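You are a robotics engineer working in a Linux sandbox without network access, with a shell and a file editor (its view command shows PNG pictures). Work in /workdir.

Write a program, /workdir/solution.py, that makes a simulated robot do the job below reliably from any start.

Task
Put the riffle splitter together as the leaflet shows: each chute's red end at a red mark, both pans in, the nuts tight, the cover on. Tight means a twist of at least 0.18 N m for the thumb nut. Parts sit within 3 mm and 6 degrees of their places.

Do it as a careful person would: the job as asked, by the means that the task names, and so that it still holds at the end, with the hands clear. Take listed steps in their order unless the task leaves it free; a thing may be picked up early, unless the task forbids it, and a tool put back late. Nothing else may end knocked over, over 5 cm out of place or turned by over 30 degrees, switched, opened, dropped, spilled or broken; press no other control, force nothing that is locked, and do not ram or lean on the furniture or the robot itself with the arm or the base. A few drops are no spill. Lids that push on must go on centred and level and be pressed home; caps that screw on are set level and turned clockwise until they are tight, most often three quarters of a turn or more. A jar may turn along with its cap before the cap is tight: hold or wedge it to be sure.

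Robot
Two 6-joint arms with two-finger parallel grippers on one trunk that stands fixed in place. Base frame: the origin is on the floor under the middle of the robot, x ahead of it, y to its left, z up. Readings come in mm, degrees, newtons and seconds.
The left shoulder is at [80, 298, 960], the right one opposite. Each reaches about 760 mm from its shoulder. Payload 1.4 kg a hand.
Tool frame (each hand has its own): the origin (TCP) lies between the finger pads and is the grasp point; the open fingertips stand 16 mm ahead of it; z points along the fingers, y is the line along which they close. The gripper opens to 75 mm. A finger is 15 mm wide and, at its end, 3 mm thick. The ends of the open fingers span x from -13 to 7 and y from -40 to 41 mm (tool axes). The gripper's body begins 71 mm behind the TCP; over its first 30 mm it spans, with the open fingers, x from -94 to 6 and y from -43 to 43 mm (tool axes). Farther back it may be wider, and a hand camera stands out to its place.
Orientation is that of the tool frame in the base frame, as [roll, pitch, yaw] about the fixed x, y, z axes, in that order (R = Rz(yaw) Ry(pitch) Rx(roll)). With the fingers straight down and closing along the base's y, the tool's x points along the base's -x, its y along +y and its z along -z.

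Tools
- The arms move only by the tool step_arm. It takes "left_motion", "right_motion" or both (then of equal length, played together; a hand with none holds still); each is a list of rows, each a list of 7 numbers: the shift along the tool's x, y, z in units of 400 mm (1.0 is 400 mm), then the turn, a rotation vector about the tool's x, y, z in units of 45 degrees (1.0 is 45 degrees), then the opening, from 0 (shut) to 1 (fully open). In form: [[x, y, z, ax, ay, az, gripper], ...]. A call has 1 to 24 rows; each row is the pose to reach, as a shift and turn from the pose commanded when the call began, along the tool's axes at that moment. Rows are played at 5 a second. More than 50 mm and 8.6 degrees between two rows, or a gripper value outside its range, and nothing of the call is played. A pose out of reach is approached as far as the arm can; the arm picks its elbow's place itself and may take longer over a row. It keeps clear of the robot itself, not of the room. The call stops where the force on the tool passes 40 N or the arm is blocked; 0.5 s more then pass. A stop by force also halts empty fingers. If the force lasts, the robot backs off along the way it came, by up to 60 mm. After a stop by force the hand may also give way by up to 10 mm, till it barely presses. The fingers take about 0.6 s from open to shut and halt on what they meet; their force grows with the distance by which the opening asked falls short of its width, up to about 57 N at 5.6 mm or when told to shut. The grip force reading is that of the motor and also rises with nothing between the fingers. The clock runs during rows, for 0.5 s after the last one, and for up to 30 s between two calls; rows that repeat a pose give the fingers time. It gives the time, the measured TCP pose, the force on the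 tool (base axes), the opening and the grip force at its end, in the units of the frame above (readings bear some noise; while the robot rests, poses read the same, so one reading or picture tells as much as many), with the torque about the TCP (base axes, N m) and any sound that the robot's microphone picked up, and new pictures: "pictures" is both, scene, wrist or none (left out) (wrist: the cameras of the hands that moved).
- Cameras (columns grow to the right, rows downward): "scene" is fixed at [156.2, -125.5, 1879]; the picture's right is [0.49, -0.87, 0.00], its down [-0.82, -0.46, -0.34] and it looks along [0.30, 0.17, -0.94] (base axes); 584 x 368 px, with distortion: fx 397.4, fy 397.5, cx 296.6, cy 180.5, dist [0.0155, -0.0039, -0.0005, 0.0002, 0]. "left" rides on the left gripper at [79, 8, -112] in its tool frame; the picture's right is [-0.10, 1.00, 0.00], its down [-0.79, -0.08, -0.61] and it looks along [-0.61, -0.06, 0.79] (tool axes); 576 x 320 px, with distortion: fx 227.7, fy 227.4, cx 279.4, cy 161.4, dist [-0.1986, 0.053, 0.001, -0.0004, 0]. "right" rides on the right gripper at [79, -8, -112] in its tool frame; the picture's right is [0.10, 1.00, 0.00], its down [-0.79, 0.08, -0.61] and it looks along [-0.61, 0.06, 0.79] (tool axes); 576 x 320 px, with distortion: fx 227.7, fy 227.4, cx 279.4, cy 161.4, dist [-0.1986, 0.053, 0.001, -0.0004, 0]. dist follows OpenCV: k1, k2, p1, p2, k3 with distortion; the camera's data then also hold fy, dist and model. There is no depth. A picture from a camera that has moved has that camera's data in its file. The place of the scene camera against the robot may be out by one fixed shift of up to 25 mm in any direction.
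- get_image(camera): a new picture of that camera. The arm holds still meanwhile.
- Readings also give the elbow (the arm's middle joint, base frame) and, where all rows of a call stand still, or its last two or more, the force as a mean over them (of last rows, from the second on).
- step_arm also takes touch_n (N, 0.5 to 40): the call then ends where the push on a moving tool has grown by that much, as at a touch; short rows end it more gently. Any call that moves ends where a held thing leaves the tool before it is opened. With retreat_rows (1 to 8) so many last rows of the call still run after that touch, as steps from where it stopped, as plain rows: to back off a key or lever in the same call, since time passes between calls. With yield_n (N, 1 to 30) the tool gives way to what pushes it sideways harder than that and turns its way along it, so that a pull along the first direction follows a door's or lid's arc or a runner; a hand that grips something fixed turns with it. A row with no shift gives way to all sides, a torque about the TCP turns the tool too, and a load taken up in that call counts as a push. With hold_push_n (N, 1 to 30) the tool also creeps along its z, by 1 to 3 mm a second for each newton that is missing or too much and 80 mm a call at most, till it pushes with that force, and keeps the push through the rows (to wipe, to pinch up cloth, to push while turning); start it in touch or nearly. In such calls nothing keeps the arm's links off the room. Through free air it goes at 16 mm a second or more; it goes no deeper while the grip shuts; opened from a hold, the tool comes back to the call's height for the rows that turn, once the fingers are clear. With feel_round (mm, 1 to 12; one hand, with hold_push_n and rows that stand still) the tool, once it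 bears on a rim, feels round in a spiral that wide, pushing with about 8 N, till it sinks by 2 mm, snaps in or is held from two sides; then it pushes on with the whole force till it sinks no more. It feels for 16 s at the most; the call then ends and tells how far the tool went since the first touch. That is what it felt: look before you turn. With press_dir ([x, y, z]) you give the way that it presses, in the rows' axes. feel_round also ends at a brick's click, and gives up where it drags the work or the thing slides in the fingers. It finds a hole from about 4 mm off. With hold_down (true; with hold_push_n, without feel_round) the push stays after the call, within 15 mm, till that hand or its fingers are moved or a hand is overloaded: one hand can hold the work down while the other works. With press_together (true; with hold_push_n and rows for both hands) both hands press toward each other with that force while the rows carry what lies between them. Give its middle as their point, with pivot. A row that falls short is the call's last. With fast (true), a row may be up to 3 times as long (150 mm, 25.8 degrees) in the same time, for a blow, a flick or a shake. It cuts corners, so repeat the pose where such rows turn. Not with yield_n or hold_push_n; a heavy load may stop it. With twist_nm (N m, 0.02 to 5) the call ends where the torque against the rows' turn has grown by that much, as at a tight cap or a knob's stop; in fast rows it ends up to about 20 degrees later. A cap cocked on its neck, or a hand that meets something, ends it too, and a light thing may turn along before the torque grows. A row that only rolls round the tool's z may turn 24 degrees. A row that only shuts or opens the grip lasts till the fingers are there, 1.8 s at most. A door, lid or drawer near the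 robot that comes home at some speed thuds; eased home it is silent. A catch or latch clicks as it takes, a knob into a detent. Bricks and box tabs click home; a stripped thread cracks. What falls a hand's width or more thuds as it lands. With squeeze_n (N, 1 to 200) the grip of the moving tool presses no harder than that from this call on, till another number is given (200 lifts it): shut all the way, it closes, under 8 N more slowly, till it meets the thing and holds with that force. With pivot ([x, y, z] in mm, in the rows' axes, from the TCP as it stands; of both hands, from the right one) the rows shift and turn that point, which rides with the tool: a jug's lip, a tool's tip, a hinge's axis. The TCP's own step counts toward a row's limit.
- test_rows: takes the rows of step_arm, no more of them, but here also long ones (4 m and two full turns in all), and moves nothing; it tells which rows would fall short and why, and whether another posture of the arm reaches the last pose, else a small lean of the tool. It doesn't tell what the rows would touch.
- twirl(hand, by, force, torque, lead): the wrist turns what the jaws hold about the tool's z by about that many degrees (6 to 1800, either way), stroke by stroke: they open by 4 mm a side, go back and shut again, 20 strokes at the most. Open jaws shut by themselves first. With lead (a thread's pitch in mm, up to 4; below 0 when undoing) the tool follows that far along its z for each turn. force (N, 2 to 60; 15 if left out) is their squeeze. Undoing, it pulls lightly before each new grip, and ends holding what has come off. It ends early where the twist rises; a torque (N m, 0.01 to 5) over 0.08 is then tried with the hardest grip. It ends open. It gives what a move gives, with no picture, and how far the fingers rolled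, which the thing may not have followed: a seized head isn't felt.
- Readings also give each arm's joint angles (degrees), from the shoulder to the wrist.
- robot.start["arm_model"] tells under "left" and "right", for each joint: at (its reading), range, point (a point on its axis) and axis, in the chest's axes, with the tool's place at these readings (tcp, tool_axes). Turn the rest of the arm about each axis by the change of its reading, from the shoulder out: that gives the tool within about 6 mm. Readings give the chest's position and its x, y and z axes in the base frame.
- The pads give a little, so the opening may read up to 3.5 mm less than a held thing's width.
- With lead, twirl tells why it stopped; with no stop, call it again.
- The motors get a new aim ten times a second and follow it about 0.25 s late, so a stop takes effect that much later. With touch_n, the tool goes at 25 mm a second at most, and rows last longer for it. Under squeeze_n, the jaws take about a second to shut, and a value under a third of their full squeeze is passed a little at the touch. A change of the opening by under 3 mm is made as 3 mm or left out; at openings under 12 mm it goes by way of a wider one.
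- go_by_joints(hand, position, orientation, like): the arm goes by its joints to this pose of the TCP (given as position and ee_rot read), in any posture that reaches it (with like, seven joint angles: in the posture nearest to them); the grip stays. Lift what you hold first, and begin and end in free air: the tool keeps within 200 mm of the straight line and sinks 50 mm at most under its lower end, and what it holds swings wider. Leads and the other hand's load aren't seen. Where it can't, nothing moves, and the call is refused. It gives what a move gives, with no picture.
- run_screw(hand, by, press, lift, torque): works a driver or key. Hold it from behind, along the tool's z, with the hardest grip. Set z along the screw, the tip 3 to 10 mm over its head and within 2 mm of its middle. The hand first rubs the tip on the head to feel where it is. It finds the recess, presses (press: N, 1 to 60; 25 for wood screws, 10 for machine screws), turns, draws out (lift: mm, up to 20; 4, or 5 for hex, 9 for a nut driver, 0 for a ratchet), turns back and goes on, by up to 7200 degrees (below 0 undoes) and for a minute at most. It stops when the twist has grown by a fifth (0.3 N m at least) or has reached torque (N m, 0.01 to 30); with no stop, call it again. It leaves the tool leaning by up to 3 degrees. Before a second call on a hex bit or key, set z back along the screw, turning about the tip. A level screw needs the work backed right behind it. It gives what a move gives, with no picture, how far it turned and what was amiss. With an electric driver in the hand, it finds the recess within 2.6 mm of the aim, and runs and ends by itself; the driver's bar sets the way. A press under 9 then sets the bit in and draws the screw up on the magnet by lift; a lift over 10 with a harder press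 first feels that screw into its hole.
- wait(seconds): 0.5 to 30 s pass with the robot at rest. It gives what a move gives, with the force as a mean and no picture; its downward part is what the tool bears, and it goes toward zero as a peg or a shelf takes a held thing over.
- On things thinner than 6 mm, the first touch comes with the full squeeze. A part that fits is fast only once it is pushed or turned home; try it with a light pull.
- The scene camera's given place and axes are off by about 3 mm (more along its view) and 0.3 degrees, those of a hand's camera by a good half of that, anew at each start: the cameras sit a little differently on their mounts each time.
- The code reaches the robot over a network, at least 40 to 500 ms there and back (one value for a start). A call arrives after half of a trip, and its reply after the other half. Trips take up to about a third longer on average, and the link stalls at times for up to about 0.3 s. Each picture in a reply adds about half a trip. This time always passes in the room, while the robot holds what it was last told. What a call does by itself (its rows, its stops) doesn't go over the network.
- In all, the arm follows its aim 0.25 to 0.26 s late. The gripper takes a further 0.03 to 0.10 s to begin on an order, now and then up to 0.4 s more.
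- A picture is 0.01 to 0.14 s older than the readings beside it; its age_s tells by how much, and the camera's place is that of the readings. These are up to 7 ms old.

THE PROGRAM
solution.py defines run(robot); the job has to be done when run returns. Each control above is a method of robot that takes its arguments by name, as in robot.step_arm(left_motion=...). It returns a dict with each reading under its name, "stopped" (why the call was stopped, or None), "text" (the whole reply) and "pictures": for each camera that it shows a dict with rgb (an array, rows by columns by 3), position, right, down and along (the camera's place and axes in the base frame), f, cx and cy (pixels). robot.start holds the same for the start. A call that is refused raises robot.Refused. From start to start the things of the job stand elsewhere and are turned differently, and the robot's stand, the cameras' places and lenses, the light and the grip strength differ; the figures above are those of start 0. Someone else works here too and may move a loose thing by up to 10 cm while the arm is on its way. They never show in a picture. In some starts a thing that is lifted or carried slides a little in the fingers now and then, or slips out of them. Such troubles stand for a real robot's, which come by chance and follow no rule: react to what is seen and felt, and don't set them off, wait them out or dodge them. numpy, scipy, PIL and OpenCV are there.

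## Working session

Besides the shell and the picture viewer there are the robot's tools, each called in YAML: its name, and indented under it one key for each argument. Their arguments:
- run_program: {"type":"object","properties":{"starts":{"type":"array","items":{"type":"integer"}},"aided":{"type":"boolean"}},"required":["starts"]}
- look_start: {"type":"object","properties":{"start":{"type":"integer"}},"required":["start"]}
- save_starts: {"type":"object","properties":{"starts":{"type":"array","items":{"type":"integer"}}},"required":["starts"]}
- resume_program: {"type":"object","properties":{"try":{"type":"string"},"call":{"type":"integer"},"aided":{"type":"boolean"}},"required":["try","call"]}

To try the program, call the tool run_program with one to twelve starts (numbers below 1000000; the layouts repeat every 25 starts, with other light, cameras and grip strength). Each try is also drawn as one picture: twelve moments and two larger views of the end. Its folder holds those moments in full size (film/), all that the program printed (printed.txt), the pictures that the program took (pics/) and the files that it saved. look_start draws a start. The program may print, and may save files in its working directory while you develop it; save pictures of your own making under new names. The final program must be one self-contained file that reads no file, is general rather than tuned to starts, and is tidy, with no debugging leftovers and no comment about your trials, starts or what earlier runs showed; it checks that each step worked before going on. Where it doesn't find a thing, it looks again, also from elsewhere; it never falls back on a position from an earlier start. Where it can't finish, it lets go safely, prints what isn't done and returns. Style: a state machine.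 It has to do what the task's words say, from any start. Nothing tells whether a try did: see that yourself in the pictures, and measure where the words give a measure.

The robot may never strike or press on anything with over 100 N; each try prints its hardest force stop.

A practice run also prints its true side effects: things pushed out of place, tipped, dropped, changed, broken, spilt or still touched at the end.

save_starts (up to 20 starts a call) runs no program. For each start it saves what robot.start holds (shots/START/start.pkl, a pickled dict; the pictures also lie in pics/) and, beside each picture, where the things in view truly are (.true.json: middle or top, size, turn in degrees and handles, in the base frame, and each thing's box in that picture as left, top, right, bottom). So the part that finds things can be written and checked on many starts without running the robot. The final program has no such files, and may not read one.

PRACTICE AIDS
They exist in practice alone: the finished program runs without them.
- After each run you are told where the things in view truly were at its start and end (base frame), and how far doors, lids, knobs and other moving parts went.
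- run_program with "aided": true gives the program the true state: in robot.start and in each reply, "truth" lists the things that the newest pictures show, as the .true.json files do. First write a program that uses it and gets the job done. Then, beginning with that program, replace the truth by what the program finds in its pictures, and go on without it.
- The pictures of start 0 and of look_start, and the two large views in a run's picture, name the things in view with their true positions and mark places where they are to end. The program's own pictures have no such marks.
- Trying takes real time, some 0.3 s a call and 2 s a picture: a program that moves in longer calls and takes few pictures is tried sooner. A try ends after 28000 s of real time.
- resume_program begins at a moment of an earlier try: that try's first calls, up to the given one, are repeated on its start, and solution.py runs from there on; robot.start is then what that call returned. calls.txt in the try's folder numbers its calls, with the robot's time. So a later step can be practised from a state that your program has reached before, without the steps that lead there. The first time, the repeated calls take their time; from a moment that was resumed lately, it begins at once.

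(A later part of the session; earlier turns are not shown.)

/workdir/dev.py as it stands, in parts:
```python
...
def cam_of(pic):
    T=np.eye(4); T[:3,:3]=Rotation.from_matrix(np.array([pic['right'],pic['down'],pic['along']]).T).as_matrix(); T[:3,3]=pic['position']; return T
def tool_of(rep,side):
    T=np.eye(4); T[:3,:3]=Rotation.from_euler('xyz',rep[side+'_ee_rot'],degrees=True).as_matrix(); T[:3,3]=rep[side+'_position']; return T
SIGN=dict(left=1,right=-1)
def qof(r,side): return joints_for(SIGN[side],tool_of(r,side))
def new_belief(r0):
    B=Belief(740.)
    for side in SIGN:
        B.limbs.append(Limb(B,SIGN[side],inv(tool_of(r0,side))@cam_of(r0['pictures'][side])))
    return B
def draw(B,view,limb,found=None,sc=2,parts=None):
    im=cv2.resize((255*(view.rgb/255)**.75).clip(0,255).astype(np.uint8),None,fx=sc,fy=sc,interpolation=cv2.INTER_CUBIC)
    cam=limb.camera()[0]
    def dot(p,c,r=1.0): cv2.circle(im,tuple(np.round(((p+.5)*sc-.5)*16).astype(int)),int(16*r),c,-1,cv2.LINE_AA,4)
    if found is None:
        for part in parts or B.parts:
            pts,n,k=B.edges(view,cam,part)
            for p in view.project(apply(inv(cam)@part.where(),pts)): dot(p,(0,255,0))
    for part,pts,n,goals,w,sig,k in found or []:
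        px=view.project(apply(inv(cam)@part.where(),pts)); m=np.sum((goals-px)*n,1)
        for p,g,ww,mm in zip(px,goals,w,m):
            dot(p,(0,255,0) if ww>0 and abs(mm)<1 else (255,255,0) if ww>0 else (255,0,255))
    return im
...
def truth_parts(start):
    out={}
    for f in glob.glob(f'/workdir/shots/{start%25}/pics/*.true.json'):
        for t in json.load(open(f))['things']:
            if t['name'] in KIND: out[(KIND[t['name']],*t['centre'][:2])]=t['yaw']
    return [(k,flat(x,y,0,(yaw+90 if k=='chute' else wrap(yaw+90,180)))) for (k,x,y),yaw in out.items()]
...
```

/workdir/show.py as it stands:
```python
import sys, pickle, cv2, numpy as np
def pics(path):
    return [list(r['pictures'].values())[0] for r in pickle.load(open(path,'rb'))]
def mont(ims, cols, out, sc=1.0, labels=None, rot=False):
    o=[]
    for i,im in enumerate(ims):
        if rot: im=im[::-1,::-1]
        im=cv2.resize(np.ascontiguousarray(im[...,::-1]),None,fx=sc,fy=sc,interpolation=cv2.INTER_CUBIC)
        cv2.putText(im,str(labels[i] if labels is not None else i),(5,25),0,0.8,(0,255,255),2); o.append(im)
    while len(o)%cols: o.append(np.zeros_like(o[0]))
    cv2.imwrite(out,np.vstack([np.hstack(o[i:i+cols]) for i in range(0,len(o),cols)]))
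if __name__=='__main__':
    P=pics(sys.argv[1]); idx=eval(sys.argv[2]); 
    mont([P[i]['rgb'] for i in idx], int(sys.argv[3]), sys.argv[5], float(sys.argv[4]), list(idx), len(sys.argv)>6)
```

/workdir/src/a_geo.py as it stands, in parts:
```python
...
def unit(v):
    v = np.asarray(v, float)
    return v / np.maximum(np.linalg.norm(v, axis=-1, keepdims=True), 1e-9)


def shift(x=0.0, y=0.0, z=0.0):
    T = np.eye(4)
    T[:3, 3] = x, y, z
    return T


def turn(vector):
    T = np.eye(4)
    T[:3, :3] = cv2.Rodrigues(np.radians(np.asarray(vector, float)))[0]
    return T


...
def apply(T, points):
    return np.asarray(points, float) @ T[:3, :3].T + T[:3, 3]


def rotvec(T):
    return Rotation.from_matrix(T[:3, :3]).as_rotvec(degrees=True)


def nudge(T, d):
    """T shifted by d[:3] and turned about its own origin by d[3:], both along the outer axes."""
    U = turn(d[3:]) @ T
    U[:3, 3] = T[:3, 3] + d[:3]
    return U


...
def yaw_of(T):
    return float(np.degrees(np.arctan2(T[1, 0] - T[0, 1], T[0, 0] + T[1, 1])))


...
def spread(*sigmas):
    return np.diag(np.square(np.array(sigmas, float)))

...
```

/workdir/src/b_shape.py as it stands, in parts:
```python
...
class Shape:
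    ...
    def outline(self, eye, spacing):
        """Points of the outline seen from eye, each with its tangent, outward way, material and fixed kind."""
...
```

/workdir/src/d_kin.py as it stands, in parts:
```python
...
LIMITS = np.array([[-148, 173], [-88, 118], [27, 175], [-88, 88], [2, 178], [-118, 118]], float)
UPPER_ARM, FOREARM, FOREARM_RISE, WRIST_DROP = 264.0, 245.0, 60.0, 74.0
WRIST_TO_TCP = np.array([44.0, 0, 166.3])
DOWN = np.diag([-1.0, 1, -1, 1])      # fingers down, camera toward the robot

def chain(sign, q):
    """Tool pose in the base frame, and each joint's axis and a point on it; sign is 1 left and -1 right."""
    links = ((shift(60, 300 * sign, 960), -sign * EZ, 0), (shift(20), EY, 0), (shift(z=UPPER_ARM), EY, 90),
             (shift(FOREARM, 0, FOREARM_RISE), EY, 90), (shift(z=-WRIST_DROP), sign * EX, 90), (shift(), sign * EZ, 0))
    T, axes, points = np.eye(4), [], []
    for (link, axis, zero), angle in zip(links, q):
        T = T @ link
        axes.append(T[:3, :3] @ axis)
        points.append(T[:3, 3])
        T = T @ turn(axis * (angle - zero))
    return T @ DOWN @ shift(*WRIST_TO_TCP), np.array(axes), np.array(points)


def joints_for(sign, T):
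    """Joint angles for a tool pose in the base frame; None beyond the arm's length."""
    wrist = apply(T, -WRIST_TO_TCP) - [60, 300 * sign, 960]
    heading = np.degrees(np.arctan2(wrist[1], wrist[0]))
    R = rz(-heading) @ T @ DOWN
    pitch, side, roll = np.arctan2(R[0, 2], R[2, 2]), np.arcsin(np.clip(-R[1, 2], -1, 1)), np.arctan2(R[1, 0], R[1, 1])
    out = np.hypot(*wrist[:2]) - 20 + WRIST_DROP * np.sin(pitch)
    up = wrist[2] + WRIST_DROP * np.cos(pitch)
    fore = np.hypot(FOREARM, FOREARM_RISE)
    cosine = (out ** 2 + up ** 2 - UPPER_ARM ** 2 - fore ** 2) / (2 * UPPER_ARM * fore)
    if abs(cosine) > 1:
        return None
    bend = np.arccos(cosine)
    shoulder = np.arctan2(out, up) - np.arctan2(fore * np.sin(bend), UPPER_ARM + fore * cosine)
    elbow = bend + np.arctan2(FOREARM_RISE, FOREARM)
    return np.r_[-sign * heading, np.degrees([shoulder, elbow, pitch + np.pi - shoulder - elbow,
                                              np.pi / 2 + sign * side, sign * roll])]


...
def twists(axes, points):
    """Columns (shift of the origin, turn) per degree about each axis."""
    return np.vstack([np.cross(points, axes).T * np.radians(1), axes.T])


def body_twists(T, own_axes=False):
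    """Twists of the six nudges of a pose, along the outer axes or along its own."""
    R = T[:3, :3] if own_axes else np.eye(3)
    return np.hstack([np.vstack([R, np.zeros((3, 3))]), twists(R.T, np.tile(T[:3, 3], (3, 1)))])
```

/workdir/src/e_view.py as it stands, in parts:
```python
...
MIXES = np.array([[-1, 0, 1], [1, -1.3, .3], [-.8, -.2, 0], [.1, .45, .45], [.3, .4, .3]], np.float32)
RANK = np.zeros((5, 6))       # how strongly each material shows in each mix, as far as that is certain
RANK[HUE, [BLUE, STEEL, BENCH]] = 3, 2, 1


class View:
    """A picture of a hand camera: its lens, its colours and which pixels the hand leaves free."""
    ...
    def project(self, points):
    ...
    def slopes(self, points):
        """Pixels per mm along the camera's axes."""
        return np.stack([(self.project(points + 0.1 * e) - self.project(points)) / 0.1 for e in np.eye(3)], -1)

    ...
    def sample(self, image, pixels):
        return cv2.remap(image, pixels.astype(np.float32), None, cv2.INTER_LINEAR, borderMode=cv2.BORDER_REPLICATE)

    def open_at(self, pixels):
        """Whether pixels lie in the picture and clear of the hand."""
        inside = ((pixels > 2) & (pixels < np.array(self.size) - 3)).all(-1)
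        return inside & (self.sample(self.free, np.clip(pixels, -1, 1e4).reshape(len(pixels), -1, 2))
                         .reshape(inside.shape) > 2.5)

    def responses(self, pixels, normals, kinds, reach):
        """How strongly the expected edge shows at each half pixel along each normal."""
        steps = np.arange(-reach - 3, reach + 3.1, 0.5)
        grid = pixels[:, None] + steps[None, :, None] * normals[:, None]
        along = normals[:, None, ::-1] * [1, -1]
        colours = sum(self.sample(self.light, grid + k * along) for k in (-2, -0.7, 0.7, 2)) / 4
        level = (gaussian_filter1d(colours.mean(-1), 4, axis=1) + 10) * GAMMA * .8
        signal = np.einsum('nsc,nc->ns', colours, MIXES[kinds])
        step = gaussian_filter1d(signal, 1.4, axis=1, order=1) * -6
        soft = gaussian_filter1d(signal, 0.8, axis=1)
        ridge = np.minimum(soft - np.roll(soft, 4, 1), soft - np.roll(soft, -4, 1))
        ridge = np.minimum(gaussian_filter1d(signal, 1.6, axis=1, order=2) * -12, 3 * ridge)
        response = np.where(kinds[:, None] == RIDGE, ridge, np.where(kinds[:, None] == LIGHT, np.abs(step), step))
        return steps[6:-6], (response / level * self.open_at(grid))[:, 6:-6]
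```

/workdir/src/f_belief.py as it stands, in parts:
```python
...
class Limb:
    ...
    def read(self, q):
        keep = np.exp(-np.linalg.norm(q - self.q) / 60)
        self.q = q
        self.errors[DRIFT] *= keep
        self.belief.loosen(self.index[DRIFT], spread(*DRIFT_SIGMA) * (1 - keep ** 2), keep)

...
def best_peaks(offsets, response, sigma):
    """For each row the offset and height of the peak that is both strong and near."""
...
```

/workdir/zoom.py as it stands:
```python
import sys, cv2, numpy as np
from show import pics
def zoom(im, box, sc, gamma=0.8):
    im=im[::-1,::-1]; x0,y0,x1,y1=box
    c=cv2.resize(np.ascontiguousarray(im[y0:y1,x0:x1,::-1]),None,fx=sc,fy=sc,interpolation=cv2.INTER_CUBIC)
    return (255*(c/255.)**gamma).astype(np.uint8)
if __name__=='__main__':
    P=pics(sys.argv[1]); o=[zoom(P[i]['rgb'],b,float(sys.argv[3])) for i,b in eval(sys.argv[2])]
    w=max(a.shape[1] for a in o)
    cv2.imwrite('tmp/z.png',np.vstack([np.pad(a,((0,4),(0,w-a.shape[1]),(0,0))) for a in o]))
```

```bash
cd /workdir; cat > t8.py <<'E'
exec(open('dev.py').read())
for st in range(25):
    tp=truth_parts(st); F=[T for k,T in tp if k=='frame'][0]
    def rad(p,sg): return np.hypot(p[0]-60,p[1]-300*sg)
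    P=lambda x,y:apply(F,[x,y,0])
    g=lambda k:[np.r_[T[:2,3],yaw_of(T)].round() for kk,T in tp if kk==k]
    print(st,F[:2,3],round(yaw_of(F)),'studs L %.0f R %.0f'%(rad(P(0,128),1),rad(P(0,-128),-1)),'farbay L %.0f R %.0f'%(rad(P(62,87),1),rad(P(62,-87),-1)),'mid %.0f %.0f'%(rad(P(0,0),1),rad(P(0,0),-1)),'pans',*sorted(g('pan'),key=lambda a:a[0]),'nut',*[a[:2] for a in g('nut')],'cov',*g('cover'),'hop',*g('hopper'),len(g('chute')))
E
python3 t8.py
```

```text
0 [513.  34.] -2 studs L 478 R 494 farbay L 549 R 567 mid 525 563 pans [551. 309.  -1.] [698. 376. -29.] nut [ 672. -215.] cov [ 564. -236.   -1.] hop [ 422. -292.    1.] 10
1 [500. -49.] 12 studs L 470 R 483 farbay L 544 R 549 mid 562 507 pans [580. 260.  10.] [689. 309.  -6.] nut [ 573. -268.] cov [ 519. -450.    8.] hop [ 392. -404.    0.] 10
2 [494. -76.] 9 studs L 483 R 464 farbay L 557 R 530 mid 574 488 pans [559. 249.   0.] [701. 272.  16.] nut [ 657. -338.] cov [ 554. -411.    1.] hop [ 404. -432.   -6.] 10
3 [503. -72.] -7 studs L 520 R 439 farbay L 593 R 512 mid 578 498 pans [572. 243.   3.] [696. 269. -11.] nut [ 624. -267.] cov [ 543. -370.    0.] hop [ 428. -439.    2.] 10
4 [561. -16.] -2 studs L 539 R 520 farbay L 611 R 593 mid 592 576 pans [621. 284.  10.] [732. 314.  -7.] nut [ 673. -209.] cov [ 593. -320.    0.] hop [ 470. -356.    5.] 10
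5 [524.  16.] -1 studs L 492 R 499 farbay L 563 R 572 mid 544 561 pans [584. 301.   0.] [668. 350.  -2.] nut [ 641. -255.] cov [ 540. -257.    2.] hop [ 409. -334.    1.] 10
6 [502. -76.] 2 studs L 503 R 457 farbay L 577 R 526 mid 580 496 pans [564. 229.   2.] [691. 249.  37.] nut [ 682. -316.] cov [ 543. -403.   -7.] hop [ 408. -401.   -3.] 10
7 [504. -85.] 1 studs L 511 R 455 farbay L 585 R 524 mid 588 493 pans [575. 259.  -5.] [696. 253.  11.] nut [ 692. -324.] cov [ 544. -407.    6.] hop [ 407. -412.    0.] 10
8 [508. -20.] 0 studs L 487 R 473 farbay L 561 R 545 mid 551 528 pans [570. 322.  -2.] [661. 336.  -8.] nut [ 595. -200.] cov [ 526. -334.  -10.] hop [ 387. -421.   -3.] 10
9 [ 498. -104.] 8 studs L 503 R 461 farbay L 577 R 525 mid 596 480 pans [555. 268.   1.] [693. 277.  16.] nut [ 675. -355.] cov [ 550. -396.   -1.] hop [ 405. -456.    8.] 10
10 [489. -77.] 5 studs L 487 R 450 farbay L 561 R 518 mid 571 483 pans [577. 248.  -2.] [714. 242.   2.] nut [ 724. -325.] cov [ 543. -405.   -5.] hop [ 408. -395.   -5.] 10
11 [499. -72.] 9 studs L 486 R 470 farbay L 560 R 536 mid 575 495 pans [575. 244.   2.] [674. 256. -11.] nut [ 676. -335.] cov [ 543. -370.    0.] hop [ 414. -402.    5.] 10
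12 [499. -46.] 9 studs L 473 R 476 farbay L 547 R 544 mid 559 507 pans [578. 255.   5.] [715. 249.  17.] nut [ 554. -235.] cov [ 544. -501.   -4.] hop [ 401. -436.   -2.] 10
13 [533.  -6.] 1 studs L 503 R 503 farbay L 576 R 575 mid 563 557 pans [568. 290.   0.] [687. 348. -21.] nut [ 623. -295.] cov [ 524. -335.   -1.] hop [ 403. -384.   -3.] 10
14 [505.  12.] -4 studs L 481 R 473 farbay L 553 R 547 mid 530 543 pans [568. 340.   0.] [675. 401. -20.] nut [ 707. -237.] cov [ 567. -275.  -17.] hop [ 367. -343.   13.] 10
15 [484. -81.] 4 studs L 486 R 442 farbay L 561 R 511 mid 570 477 pans [558. 216.  -1.] [663. 307.  10.] nut [ 651. -322.] cov [ 534. -368.    0.] hop [ 402. -395.    8.] 10
16 [517.  39.] -3 studs L 482 R 497 farbay L 553 R 571 mid 526 569 pans [575. 292.  -7.] [701. 362. -22.] nut [ 655. -285.] cov [ 543. -270.    0.] hop [ 421. -276.    4.] 10
17 [488. -43.] -6 studs L 491 R 434 farbay L 564 R 508 mid 548 499 pans [559. 235.  -5.] [684. 291.  27.] nut [ 701. -323.] cov [ 527. -462.   -1.] hop [ 407. -411.    0.] 10
18 [477. -39.] 0 studs L 467 R 438 farbay L 541 R 510 mid 537 492 pans [518. 290.   0.] [648. 315. -25.] nut [ 639. -273.] cov [ 504. -322.    2.] hop [ 364. -380.   -2.] 10
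19 [478.  26.] 1 studs L 441 R 465 farbay L 513 R 538 mid 500 530 pans [570. 333.   5.] [712. 357.  15.] nut [ 689. -222.] cov [ 560. -246.    3.] hop [ 411. -363.   11.] 10
20 [485. -56.] 0 studs L 482 R 441 farbay L 556 R 512 mid 554 490 pans [559. 227.   6.] [682. 255.  -9.] nut [ 683. -328.] cov [ 517. -328.    1.] hop [ 392. -435.   -3.] 10
21 [527.  38.] 5 studs L 475 R 522 farbay L 548 R 595 mid 535 576 pans [567. 344.  -1.] [647. 346.   0.] nut [ 674. -282.] cov [ 560. -247.   -4.] hop [ 416. -284.    1.] 10
22 [526.  27.] 2 studs L 484 R 511 farbay L 556 R 584 mid 540 569 pans [568. 340.   0.] [706. 396. -21.] nut [ 749. -234.] cov [ 576. -267.   -3.] hop [ 428. -343.   -1.] 10
23 [505. -81.] 5 studs L 502 R 465 farbay L 577 R 532 mid 586 496 pans [570. 279.   5.] [700. 275.  -1.] nut [ 666. -375.] cov [ 534. -360.   10.] hop [ 386. -390.    0.] 10
24 [532. -14.] -11 studs L 531 R 475 farbay L 600 R 550 mid 567 552 pans [628. 300.   3.] [740. 306.   7.] nut [ 703. -368.] cov [ 566. -321.   -4.] hop [ 443. -336.    0.] 10
```

```bash
cd /workdir; cat > t9.py <<'E'
exec(open('dev.py').read())
from show import mont
# finger silhouettes, back-projected: outer edge onto the plane x=6, inner edge onto the plane y=w/2+1
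L=pickle.load(open('runs/007_start0/log.pkl','rb'))
for i in (0,2,3,6,8,9):
    r=L[i]; side=list(r['pictures'])[0]; p=r['pictures'][side]; M=inv(tool_of(r,side))@cam_of(p); w=r[side+'_width']
    v=View(p,M,w); g=v.light.mean(-1); print(side,w)
    for sg in (1,-1):
        out=[];inn=[]
        for z in (14,12,8,4,0,-5,-10,-15,-20,-30,-40):
            ys=np.arange(-4,30,.05); P=np.c_[np.full(len(ys),6.),sg*(w/2+ys),np.full(len(ys),z)]
            s=v.sample(g,v.project(apply(inv(M),P))[None])[0]; dark=s<(s.max()*.5); k=np.flatnonzero(dark)
            k=np.split(k,np.flatnonzero(np.diff(k)>1)+1); k=max(k,key=len)
            out.append(ys[k[-1]] if len(k) else np.nan); inn.append(ys[k[0]] if len(k) else np.nan)
        print('  ',sg,np.array(out),np.array(inn))
E
python3 t9.py; python3 zoom.py runs/007_start0/log.pkl "[(0,(180,90,420,200)),(3,(180,90,420,200))]" 7
```

```text
left 75.0
   1 [  nan  3.1   3.8   4.65  5.3   6.15  7.    8.25 10.25 14.35 18.55] [  nan  0.15 -1.1  -2.   -2.9  -3.9  -4.   -4.   -4.   -4.   -4.  ]
   -1 [  nan  1.85  2.65  3.3   3.95  4.85  5.75  7.    8.9  13.05 17.25] [ nan -1.2 -3.  -4.  -4.  -4.  -4.  -4.  -4.  -4.  -4. ]
left 38.0
   1 [  nan  3.6   4.4   5.1   5.8   6.65  7.6   8.9  10.95 15.05 19.3 ] [  nan  0.7   0.2  -0.15 -0.5  -0.9  -1.05 -1.4  -1.6  -2.1  -2.3 ]
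   -1 [  nan  2.    2.75  3.4   4.1   4.9   5.85  7.05  9.1  13.2  17.3 ] [  nan -1.15 -2.2  -3.15 -3.9  -4.   -4.   -4.   -4.   -4.   -4.  ]
left 19.0
   1 [  nan  3.85  4.7   5.35  6.05  6.95  7.85  9.   10.95 15.25 19.4 ] [ nan 1.05 0.7  0.65 0.7  0.65 0.6  0.6  0.55 0.55 0.7 ]
   -1 [  nan  2.    2.7   3.5   4.15  4.95  5.9   7.    9.05 13.15 17.4 ] [  nan -1.05 -1.85 -2.35 -2.95 -3.45 -3.85 -4.   -4.   -4.   -4.  ]
right 75.0
   1 [ 1.8   2.2   2.8   3.6   4.45  5.2   6.15  7.95 10.1  14.35 18.35] [-1.7  -2.55 -3.95 -4.   -4.   -4.   -4.   -4.   -4.   -4.   -4.  ]
   -1 [ 3.15  3.45  4.1   4.85  5.55  6.4   7.35  9.05 11.05 15.15 19.2 ] [-0.25 -0.75 -1.65 -2.65 -3.55 -4.   -4.   -4.   -4.   -4.   -4.  ]
right 38.0
   1 [ 2.05  2.35  3.1   3.8   4.5   5.45  6.4   8.2  10.2  14.35 18.65] [-1.35 -1.9  -2.65 -3.4  -4.   -4.   -4.   -4.   -4.   -4.   -4.  ]
   -1 [ 3.65  3.95  4.7   5.3   6.    6.85  7.7   9.45 11.6  15.65 19.75] [ 0.5   0.25 -0.05 -0.45 -0.8  -1.05 -1.35 -1.6  -1.9  -2.3  -2.55]
right 19.0
   1 [ 2.35  2.7   3.45  4.15  4.9   5.8   6.7   8.45 10.5  14.7  18.85] [-0.95 -1.3  -1.8  -2.3  -2.95 -3.3  -3.65 -4.   -4.   -4.   -4.  ]
   -1 [ 3.75  4.1   4.85  5.45  6.1   7.05  7.85  9.55 11.6  15.65 19.7 ] [0.5  0.4  0.4  0.4  0.3  0.3  0.3  0.25 0.2  0.2  0.4 ]
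```

View /workdir/tmp/z.png

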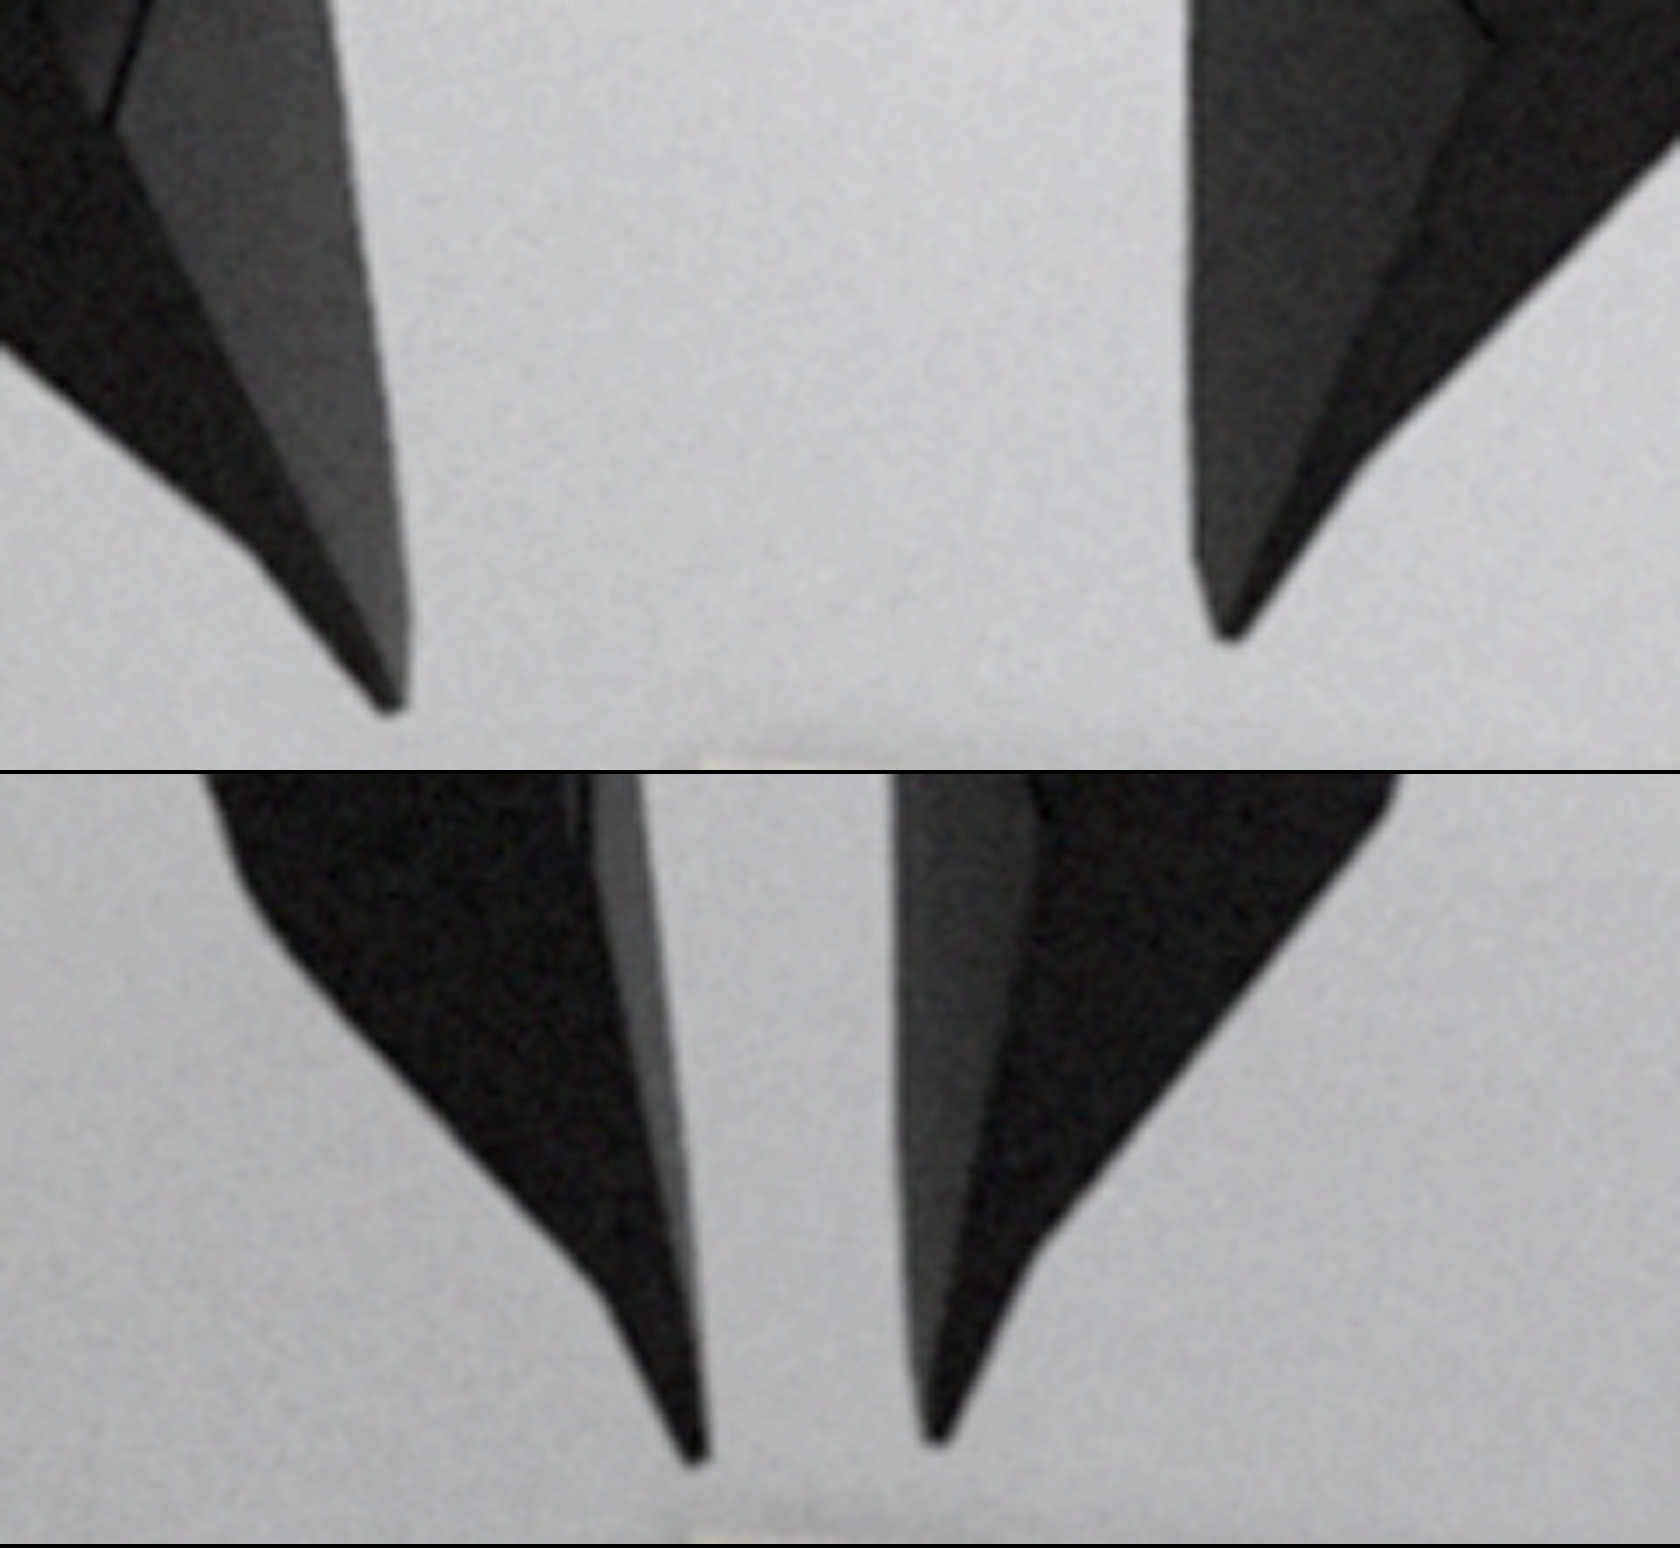

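```bash
cd /workdir; cat > t9.py <<'E'
exec(open('dev.py').read())
from scipy.optimize import least_squares
def lines(w,p):
    t0,s0,t1,s1,xb0,xb1,zt=p; P=[];Tn=[];O=[]
    for sg in (1,-1):
        for z in np.linspace(12,-9,8): P.append((6,sg*(w/2+t0-s0*z),z)); Tn.append((0,-sg*s0,1)); O.append((0,sg,0))
        for z in np.linspace(-17,-38,8): P.append((6,sg*(w/2+t1-s1*(z+25)),z)); Tn.append((0,-sg*s1,1)); O.append((0,sg,0))
        for f in np.linspace(0,1,10): P.append((xb0+f*(xb1-xb0),sg*w/2,8-f*33)); Tn.append((xb1-xb0,0,-33)); O.append((0,-sg,0))
    return np.array(P),unit(Tn),np.array(O,float)
p0=np.array([4.8,.175,12.2,.415,-12,-45,14.])
data=[]
for st in range(25):
    r=pickle.load(open(f'shots/{st}/start.pkl','rb'))
    for side in SIGN:
        M=inv(tool_of(r,side))@cam_of(r['pictures'][side]); v=View(r['pictures'][side],M,75); v.free[:]=9; data.append([v,M,np.zeros(6)])
def meas(v,M,p,sig):
    P,Tn,O=lines(75,p); S=apply(inv(M),P); px=v.project(S); al=v.project(apply(inv(M),P+Tn))-px; n=unit(al[:,::-1]*[1,-1])
    n*=np.sign(np.sum((v.project(apply(inv(M),P+O))-px)*n,1))[:,None]
    off,stg=best_peaks(*v.responses(px,n,np.full(len(P),DARK),np.ceil(2.5*sig)),np.full(len(P),sig))
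    return px+(off+.48)[:,None]*n,n,np.clip(stg/.25,0,1)*(stg>.06)
p=p0.copy()
for sig in (4,3,2,1.5,1.2):
    H=np.eye(7)*1e-3; b=np.zeros(7); al=[]
    for d in data:
        v,M,e=d; Me=lambda e:M@shift(*e[:3])@turn(e[3:]); g,n,w=meas(v,Me(e),p,sig)
        f=lambda e,p:np.sum((v.project(apply(inv(Me(e)),lines(75,p)[0]))-g)*n,1)*w
        s=least_squares(lambda e:np.r_[f(e,p),e[:3]/1.5*.5,e[3:]/.2*.5],e,loss='cauchy',f_scale=.5*sig); d[2]=s.x
        r=f(s.x,p); al.append(r[w>.5]); W=1/(1+(r/(.5*sig))**2)
        Je=np.array([(f(s.x+1e-3*k,p)-r)/1e-3 for k in np.eye(6)]).T; Jp=np.array([(f(s.x,p+1e-3*k)-r)/1e-3 for k in np.eye(7)]).T
        A=Je.T*W@Je+np.diag([1/9]*3+[6.25]*3); C=Je.T*W@Jp
        H+=Jp.T*W@Jp-C.T@np.linalg.solve(A,C); b-=Jp.T@(W*r)
    p=p+np.linalg.solve(H,b); E=np.array([d[2] for d in data]); print(sig,p.round(3).tolist(),1.48*np.median(abs(np.concatenate(al))),E[::2].mean(0),E[1::2].mean(0),E.std(0))
print(np.sqrt(np.diag(np.linalg.inv(A)))*.5)
E
python3 t9.py
```

```text
4 [4.838, 0.177, 12.325, 0.412, -16.142, -36.644, 14.0] 0.350689465054959 [0.66 0.78 2.39 0.31 0.02 0.07] [0.29 0.51 3.5  0.22 0.08 0.04] [0.91 1.   2.15 0.14 0.07 0.15]
3 [4.946, 0.178, 12.4, 0.413, -15.62, -36.624, 14.0] 0.19394769527590724 [ 0.6   0.75  0.6  -0.    0.02  0.01] [ 0.4   0.59  1.45 -0.08  0.05  0.04] [0.93 1.09 2.39 0.09 0.07 0.1 ]
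2 [5.031, 0.179, 12.504, 0.413, -15.315, -36.598, 14.0] 0.1782219835080136 [0.61 0.73 0.46 0.01 0.02 0.02] [ 0.4   0.62  1.22 -0.05  0.05  0.04] [0.94 1.11 2.5  0.09 0.06 0.08]
1.5 [5.037, 0.179, 12.51, 0.413, -15.24, -36.614, 14.0] 0.16951152970889377 [0.63 0.66 0.39 0.01 0.02 0.03] [ 0.42  0.55  1.17 -0.04  0.05  0.04] [0.95 1.11 2.49 0.08 0.06 0.09]
1.2 [5.03, 0.179, 12.503, 0.413, -15.244, -36.628, 14.0] 0.16668525258158554 [0.63 0.66 0.38 0.01 0.01 0.03] [ 0.43  0.58  1.16 -0.03  0.05  0.03] [0.97 1.15 2.51 0.07 0.06 0.11]
[0.48 0.35 0.43 0.16 0.18 0.14]
```

```bash
cd /workdir; cat > src/f_belief.py <<'E'
# ---------------------------------------------------------------- what is known, and how well
# One Kalman filter holds the bench's height, each arm's hidden errors and the pose of each part.
# Its coordinates are those of the base frame, but with z = 0 on the bench top.

OFFSETS, DRIFT, MOUNT = slice(0, 6), slice(6, 12), slice(12, 18)
DRIFT_SIGMA = np.array([.2, .25, .3, .3, .3, .3])
BACKLASH = np.array([.15, .05, .05, .05, .11, .11])


class Limb:
    """The hidden errors of one arm and its camera."""

    def __init__(self, belief, sign, mount):
        self.belief, self.sign, self.given_mount = belief, sign, mount
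        self.errors = np.zeros(18)
        self.index = belief.grow(spread(*[2.5] * 6, *DRIFT_SIGMA, 1.3, 1.3, 2.8, .2, .2, .2))
        self.q, self.slack = np.zeros(6), np.zeros(6)
        belief.limbs.append(self)

    def read(self, q, heading):
        """Takes in new joint readings, reached in the directions of heading."""
        keep = np.exp(-np.linalg.norm(q - self.q) / 30)
        self.slack = np.clip(self.slack - heading * np.abs(q - self.q), -BACKLASH, BACKLASH)
        self.q = q
        self.errors[DRIFT] *= keep
        self.belief.loosen(self.index[DRIFT], spread(*DRIFT_SIGMA) * (1 - keep ** 2), keep)

    def hidden(self):
        """True joint angles less their readings."""
        return self.errors[OFFSETS] + self.errors[DRIFT] + self.slack

    def mount(self):
        return self.given_mount @ shift(*self.errors[MOUNT][:3]) @ turn(self.errors[MOUNT][3:])

    def where(self, q=None):
        return shift(z=-self.belief.height) @ chain(self.sign, (self.q if q is None else q) + self.hidden())[0]

    def joints(self, pose):
        """The readings at which the tool truly has this pose."""
        q = joints_for(self.sign, shift(z=self.belief.height) @ pose)
        return None if q is None else q - self.hidden()

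    def placed(self):
        """The tool's pose, and its twist for each entry of the state."""
        T, axes, points = chain(self.sign, self.q + self.hidden())
        rates = np.zeros((6, len(self.belief.cov)))
        rates[2, 0] = -1
        rates[:, self.index[OFFSETS]] = rates[:, self.index[DRIFT]] = twists(axes, points - self.belief.height * EZ)
        return shift(z=-self.belief.height) @ T, rates

    def camera(self):
        T, rates = self.placed()
        T = T @ self.mount()
        rates[:, self.index[MOUNT]] = body_twists(T)
        return T, rates


def image_normals(view, local, points, tangents, outs):
    """Pixels of edge points, their outward normals in the picture, and how squarely each edge is seen."""
    seen = apply(local, points)
    pixels = view.project(seen)
    along = view.project(seen + tangents @ local[:3, :3].T) - pixels
    normals = unit(along[:, ::-1] * [1, -1])
    outward = np.sum((view.project(seen + outs @ local[:3, :3].T) - pixels) * normals, 1)
    return pixels, np.where(outward[:, None] < 0, -normals, normals), np.linalg.norm(along, axis=1) * seen[:, 2] / view.lens[0, 0]


class Part:
    """A part with its pose on its holder: the bench (None), a limb or another part."""
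    masked = True

    def __init__(self, belief, kind, pose, cov, holder=None):
        self.belief, self.kind, self.shape = belief, kind, SHAPES.get(kind)
        self.holder, self.pose = holder, pose
        self.index = belief.grow(cov) if cov is not None else None
        self.match = self.shown = 0

    def where(self):
        return self.holder.where() @ self.pose if self.holder else self.pose

    def placed(self):
        T, rates = self.holder.placed() if self.holder else (np.eye(4), np.zeros((6, len(self.belief.cov))))
        T = T @ self.pose
        if self.index is not None:
            rates[:, self.index] = body_twists(T)
        return T, rates

    def put(self, holder, where, cov):
        self.holder, self.pose = holder, inv(holder.where()) @ where if holder else where
        self.belief.loosen(self.index, cov, 0)

    def edges(self, view, camera):
        """The edge points that the camera sees: their places on the part, normals in the picture and kinds."""
        local = inv(camera) @ self.where()
        eye = inv(local)[:3, 3]
        points, tangents, outs, materials, kinds = self.shape.outline(eye, np.clip(np.linalg.norm(eye) / 40, 3, 9))
        pixels, normals, square = image_normals(view, local, points, tangents, outs)
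        keep = (apply(local, points)[:, 2] > 30) & view.open_at(pixels) & (square > 0.2)
        points, pixels, normals, materials, kinds = (a[keep] for a in (points, pixels, normals, materials, kinds))
        if not len(points):
            return points, normals, kinds
        seen = apply(local, points)
        rays = np.vstack([unit(seen), view.rays(pixels + 2.2 * normals), view.rays(pixels - 1.2 * normals)])
        depth, material = (a.reshape(3, -1) for a in self.belief.cast(camera, rays, self))
        far, border = np.linalg.norm(seen, axis=1), kinds < 0
        kinds = np.where(border, np.where(materials == BLACK, DARK, HUE), kinds)
        plain = (material[1] != materials) & (material[2] == materials) & ((kinds == DARK) | (BLUENESS[material[1]] > 0))
        keep = (depth[0] > far - 3) & (depth[1] > far - 12) & (plain | ~border)
        flip = (kinds == HUE) & (BLUENESS[materials] < BLUENESS[material[1]])
        return points[keep], np.where(flip[:, None], -normals, normals)[keep], kinds[keep]


class Fingers(Part):
    """The open fingers' outline, which tells how the camera sits on the hand."""
    masked = False

    def __init__(self, limb, width):
        super().__init__(limb.belief, 'fingers', np.eye(4), None, limb)
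        lines = (((6, 2.9, 12), (6, 6.65, -9), 1), ((6, 9.2, -17), (6, 17.9, -38), 1), ((-15.2, 0, 8), (-36.6, 0, -25), -1))
        self.lines = np.array([[(point + width / 2 * EY) * flip, unit(np.subtract(b, a)) * flip, out * EY * flip]
                               for a, b, out in lines for point in np.linspace(a, b, 9) for flip in (1, np.array([1, -1, 1]))])

    def edges(self, view, camera):
        normals = image_normals(view, inv(camera) @ self.where(), *self.lines.transpose(1, 0, 2))[1]
        return self.lines[:, 0], normals, np.full(len(normals), DARK)


class Belief:
    def __init__(self, height):
        self.height, self.cov = height, spread(20)
        self.limbs, self.parts = [], []

    def grow(self, cov):
        old = len(self.cov)
        self.cov = block_diag(self.cov, cov)
        return np.arange(old, len(self.cov))

    def loosen(self, index, cov, keep=1.0):
        self.cov[index] *= keep
        self.cov[:, index] *= keep
        self.cov[np.ix_(index, index)] += cov

    def add(self, kind, pose, cov):
        self.parts.append(Part(self, kind, pose, cov))
        return self.parts[-1]

    def save(self):
        return (self.height, [limb.errors.copy() for limb in self.limbs], [(part, part.pose) for part in self.parts],
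                self.cov.copy())

    def restore(self, saved, change=None):
        self.height, self.cov, self.parts = saved[0], saved[3].copy(), [part for part, _ in saved[2]]
        change = np.zeros(len(self.cov)) if change is None else change
        self.height += change[0]
        for limb, errors in zip(self.limbs, saved[1]):
            limb.errors = errors + change[limb.index]
        for part, pose in saved[2]:
            part.pose = pose @ shift(*change[part.index[:3]]) @ turn(change[part.index[3:]])

    def cast(self, camera, rays, extra=None):
        """Depth and material along rays of the camera."""
        down = -rays @ camera[2, :3]
        depth = np.where(down > 0.05, camera[2, 3] / np.maximum(down, 0.05) + 2, np.inf)
        material = np.where(down > 0.05, BENCH, NOTHING)
        for part in self.parts + [extra] * (extra is not None and extra not in self.parts):
            local = inv(camera) @ part.where()
            near = np.flatnonzero(np.linalg.norm(np.cross(rays, apply(local, part.shape.middle)), axis=1) < part.shape.radius)
            if len(near):
                d, m = part.shape.cast(inv(local)[:3, 3], rays[near] @ local[:3, :3])
                front = d < depth[near]
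                depth[near[front]], material[near[front]] = d[front], m[front]
        return depth, material

    @staticmethod
    def rows(view, camera, part, points, normals):
        """Where points of a part fall in the picture, and how their shifts along normals depend on the state."""
        pose, rates = part.placed()
        world = apply(pose, points)
        seen = apply(inv(camera[0]), world)
        pull = np.einsum('ni,nij->nj', normals, view.slopes(seen)) @ camera[0][:3, :3].T
        return view.project(seen), np.c_[pull, np.cross(world, pull) * np.radians(1)], rates - camera[1]

    def observe(self, view, limb, parts, rounds=5):
        """Fits the state to the edges of these parts in one picture; each part notes how well it matched."""
        saved, prior = self.save(), self.cov.copy()
        change, cov = np.zeros(len(prior)), prior
        for step in range(rounds):
            found, camera = [], limb.camera()
            for part in parts:
                points, normals, kinds = part.edges(view, camera[0])
                part.shown, part.match = len(points), 0.0
                if len(points) < 4:
                    continue
                pixels, rows, rates = self.rows(view, camera, part, points, normals)
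                wide, tight = (np.sqrt(np.sum(rows @ (rates @ c @ rates.T) * rows, 1).clip(0)) for c in (prior, cov))
                sigma = np.maximum(np.minimum(wide, 14) * 0.5 ** step, 2 * tight.clip(0.5, 7))
                offset, strength = view.find_edges(pixels, normals, kinds, sigma, part.masked)
                weight = np.clip(strength / 0.25, 0, 1) ** 2 * (strength > 0.06)
                part.match = float(np.mean((strength > 0.08) & (np.abs(offset) < 1.5)))
                found.append((part, points, normals, pixels + offset[:, None] * normals, weight, sigma))
            for _ in range(3):
                info, drive, camera = np.zeros_like(prior), np.zeros(len(prior)), limb.camera()
                for part, points, normals, goals, weight, sigma in found:
                    pixels, rows, rates = self.rows(view, camera, part, points, normals)
                    miss = np.sum((goals - pixels) * normals, 1)
                    w = weight / (1 + (miss / (0.8 * sigma)) ** 2) ** 2 / (1.0 + (0.5 * sigma) ** 2)
                    info += rates.T @ (rows.T * w @ rows) @ rates
                    drive += rates.T @ (rows.T @ (w * miss))
                cov = np.linalg.solve(np.eye(len(prior)) + prior @ info, prior)
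                change = cov @ (drive + info @ change)
                self.restore(saved, change)
        self.cov = (cov + cov.T) / 2
        return found


E
python3 - <<'E'
s=open('/workdir/src/e_view.py').read()
s=s.replace("""RANK = np.zeros((5, 6))       # how strongly each material shows in each mix, as far as that is certain
RANK[HUE, [BLUE, STEEL, BENCH]] = 3, 2, 1
""","""BLUR_BIAS = np.array([.17, .65, -.48, 0, 0])        # pixels by which blur moves each kind of edge outward
BLUENESS = np.array([0, 3, 0, 2, 0, 1])             # order of the materials in hue; 0 where it is not certain
""")
a=s.index("    def responses(")
s=s[:a]+'''    def find_edges(self, pixels, normals, kinds, sigma, masked=True):
        """Offset along each normal, and strength, of the edge of that kind which is both strong and near."""
        reach = np.ceil(2.5 * sigma.max())
        steps = np.arange(-reach - 3, reach + 3.1, 0.5)
        grid = pixels[:, None] + (steps + BLUR_BIAS[kinds, None])[..., None] * normals[:, None]
        along = normals[:, None, ::-1] * [1, -1]
        colours = sum(self.sample(self.light, grid + k * along) for k in (-2, -0.7, 0.7, 2)) / 4
        level = (gaussian_filter1d(colours.mean(-1), 4, axis=1) + 10) * 1.76
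        signal = np.einsum('nsc,nc->ns', colours, MIXES[kinds])
        soft = gaussian_filter1d(signal, 0.8, axis=1)
        ridge = np.minimum(gaussian_filter1d(signal, 1.6, axis=1, order=2) * -12,
                           3 * (soft - np.maximum(np.roll(soft, 4, 1), np.roll(soft, -4, 1))))
        response = np.where(kinds[:, None] == RIDGE, ridge, gaussian_filter1d(signal, 1.4, axis=1, order=1) * -6) / level
        if masked:
            response *= self.open_at(grid)
        offsets, left, middle, right = steps[6:-6], response[:, 5:-7], response[:, 6:-6], response[:, 7:-5]
        score = np.where((middle >= left) & (middle > right), np.sqrt(middle.clip(0, 0.6)), 0)
        at = (score * np.exp(-0.5 * (offsets / sigma[:, None]) ** 2)).argmax(1)
        a, b, c, s = (v[np.arange(len(at)), at] for v in (left, middle, right, score))
        return offsets[at] + 0.25 * (a - c) / np.minimum(a - 2 * b + c, -1e-6) * (s > 0), b * (s > 0)


'''
open('/workdir/src/e_view.py','w').write(s)
s=open('/workdir/src/d_kin.py').read()
a=s.index("def body_twists")
s=s[:a]+'''def body_twists(T):
    """Twists of the shifts along, and turns about, a pose's own axes."""
    return np.hstack([np.vstack([T[:3, :3], np.zeros((3, 3))]), twists(T[:3, :3].T, np.tile(T[:3, 3], (3, 1)))])


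'''
a=s.index("def chain"); b=s.index("def joints_for")
s=s[:a]+'''def chain(sign, q):
    """Tool pose in the base frame, and each joint's axis and a point on it; sign is 1 left and -1 right."""
    angles = np.radians([-sign * q[0], q[1], q[2] - 90, q[3] - 90, sign * (q[4] - 90), sign * q[5]])
    links = ((60, 300 * sign, 960), (20, 0, 0), (0, 0, UPPER_ARM), (FOREARM, 0, FOREARM_RISE), (0, 0, -WRIST_DROP), (0, 0, 0))
    T, axes, points = np.eye(4), np.zeros((6, 3)), np.zeros((6, 3))
    for j, (axis, way) in enumerate(zip((2, 1, 1, 1, 0, 2), (-sign, 1, 1, 1, sign, sign))):
        T[:3, 3] += T[:3, :3] @ links[j]
        axes[j], points[j] = way * T[:3, axis], T[:3, 3]
        u, v, c, s = (axis + 1) % 3, (axis + 2) % 3, np.cos(angles[j]), np.sin(angles[j])
        T[:3, u], T[:3, v] = c * T[:3, u] + s * T[:3, v], c * T[:3, v] - s * T[:3, u]
    return T @ DOWN @ shift(*WRIST_TO_TCP), axes, points


'''+s[b:]
open('/workdir/src/d_kin.py','w').write(s)
E
cat > src/h_arm.py <<'E'
# ---------------------------------------------------------------- moving an arm
# Friction keeps each joint behind its command by about PLAY, so commands lead the wanted angles by that much.

PLAY = np.array([.3, 1.25, .85, .75, .65, .58])
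FULL_WIDTH = 75.0


def read_pose(reply, side):
    T = shift(*reply[side + '_position'])
    T[:3, :3] = Rotation.from_euler('xyz', reply[side + '_ee_rot'], degrees=True).as_matrix()
    return T


def camera_pose(picture):
    T = shift(*picture['position'])
    T[:3, :3] = Rotation.from_matrix(np.array([picture['right'], picture['down'], picture['along']]).T).as_matrix()
    return T


def blend(A, B, share):
    return nudge(A, gap(A, B) * share)


def eased(count):
    """Shares of a way that starts briskly and ends slowly."""
    t = np.arange(1, count + 1) / count
    return t * (1 + t - t * t) if count > 2 else t


class Arm(Limb):
    def __init__(self, robot, belief, side):
        self.robot, self.side, self.picture = robot, side, robot.start['pictures'][side]
        super().__init__(belief, 1 if side == 'left' else -1, inv(read_pose(robot.start, side)) @ camera_pose(self.picture))
        self.heading, self.sag, self.load = np.zeros(6), np.zeros(6), None
        self.take(robot.start)
        self.command, self.opening = self.q.copy(), self.width

    def take(self, reply):
        q = joints_for(self.sign, read_pose(reply, self.side))
        listed = np.array(reply[self.side + '_joint angles'], float)[[0, 1, 3, 4, 5, 6]]
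        self.read(listed if q is None or np.abs(q - listed).max() > 1 else q, self.heading)
        self.width, self.reply = reply[self.side + '_width'], reply
        self.picture = (reply.get('pictures') or {}).get(self.side)

    def send(self, commands, openings=None, look=False, **options):
        """Plays joint commands, one a row; returns False if the arm was stopped on the way."""
        openings = np.broadcast_to(self.opening if openings is None else openings, len(commands))
        rows, last = [], self.command
        for command, opening in zip(np.clip(commands, LIMITS[:, 0] + .3, LIMITS[:, 1] - .3), openings):
            step = gap(chain(self.sign, last)[0], chain(self.sign, command)[0])
            count = int(max(np.linalg.norm(step[:3]) / 44, np.linalg.norm(step[3:]) / 7.6)) + 1
            rows += [(q, opening) for q in np.linspace(last, command, count + 1)[1:]]
            last = command
        while rows:
            batch, rows = rows[:24], rows[24:]
            back, motion = inv(chain(self.sign, self.command)[0]), []
            for q, opening in batch:
                T = back @ chain(self.sign, q)[0]
                motion.append(np.r_[T[:3, 3] / 400, rotvec(T) / 45, np.clip(opening / FULL_WIDTH, 0, 1)].tolist())
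            if look and not rows:
                options['pictures'] = 'wrist'
            reply = self.robot.step_arm(**{self.side + '_motion': motion}, **options)
            self.command, self.opening = batch[-1][0], float(batch[-1][1])
            self.take(reply)
            if reply['stopped'] or any('out of reach' in key for key in reply):
                self.command = self.q + self.sag
                return False
        return True

    def led(self, path, least=0.06):
        """The commands under which the joints pass through the readings of path."""
        at, command, commands, first = self.q, self.command, [], np.zeros(6)
        for q in path:
            moving = np.abs(q - at) > least
            self.heading = np.where(moving, np.sign(q - at), self.heading)
            first = np.where((first == 0) & moving, self.heading, first) if len(commands) < 3 else first
            command, at = np.where(moving, q + self.sag + self.heading * PLAY, command), np.where(moving, q, at)
            commands.append(command)
        taut = self.q + self.sag + 0.8 * first * PLAY
        return [np.where(first * (taut - self.command) > 0, taut, self.command)] + commands

    def follow(self, path, rest=1, **options):
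        commands = self.led(path)
        return self.send(commands + commands[-1:] * rest, **options)

    def straight(self, goal, pace):
        """Readings along a straight way to goal, about pace mm a row; None if part of it is out of reach."""
        here = self.where()
        way = gap(here, goal)
        count = int(max(np.linalg.norm(way[:3]), np.linalg.norm(way[3:]) * 4) / pace) + 1
        path = [self.joints(blend(here, goal, share)) for share in eased(count)]
        return None if any(q is None for q in path) else path


E
python3 - <<'E'
s=open('/workdir/dev.py').read()
s=s.replace("B.limbs.append(Limb(B,SIGN[side],inv(tool_of(r0,side))@cam_of(r0['pictures'][side])))","Limb(B,SIGN[side],inv(tool_of(r0,side))@cam_of(r0['pictures'][side]))")
s=s.replace("B.edges(view,cam,part)","part.edges(view,cam)").replace("goals,w,sig,k in","goals,w,sig in")
open('/workdir/dev.py','w').write(s)
E
cat > solution.py <<'E'
exec(open('/workdir/dev.py').read())
def run(robot):
    B=Belief(740.); A=Arm(robot,B,'left'); rng=np.random.default_rng(1); log=[]
    for c,lean in (([400,250,130],5),([500,60,190],25)):
        base=shift(*c)@ry(-lean)@DOWN
        A.follow(A.straight(base,30))
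        for pace in (4,8,16):
            for rest in (0,2):
                for k in range(7):
                    g=nudge(base,np.r_[rng.uniform(-15,15,2),(-1)**k*rng.uniform(10,25),rng.uniform(-2,2,3)])
                    q0=A.q.copy(); p=A.straight(g,pace); A.follow(p,rest)
                    log.append((c[0],pace,rest,q0,p[-1],A.q.copy(),A.command.copy(),A.heading.copy(),gap(g,A.where())))
    pickle.dump(log,open('log.pkl','wb'))
E
python3 -c "
exec(open('dev.py').read())
r=pickle.load(open('shots/3/start.pkl','rb'))
for s in SIGN: print(gap(chain(SIGN[s],qof(r,s))[0],tool_of(r,s)))
"
```

```text
[-0.  0.  0. -0.  0.  0.]
[ 0.  0.  0.  0.  0. -0.]
```

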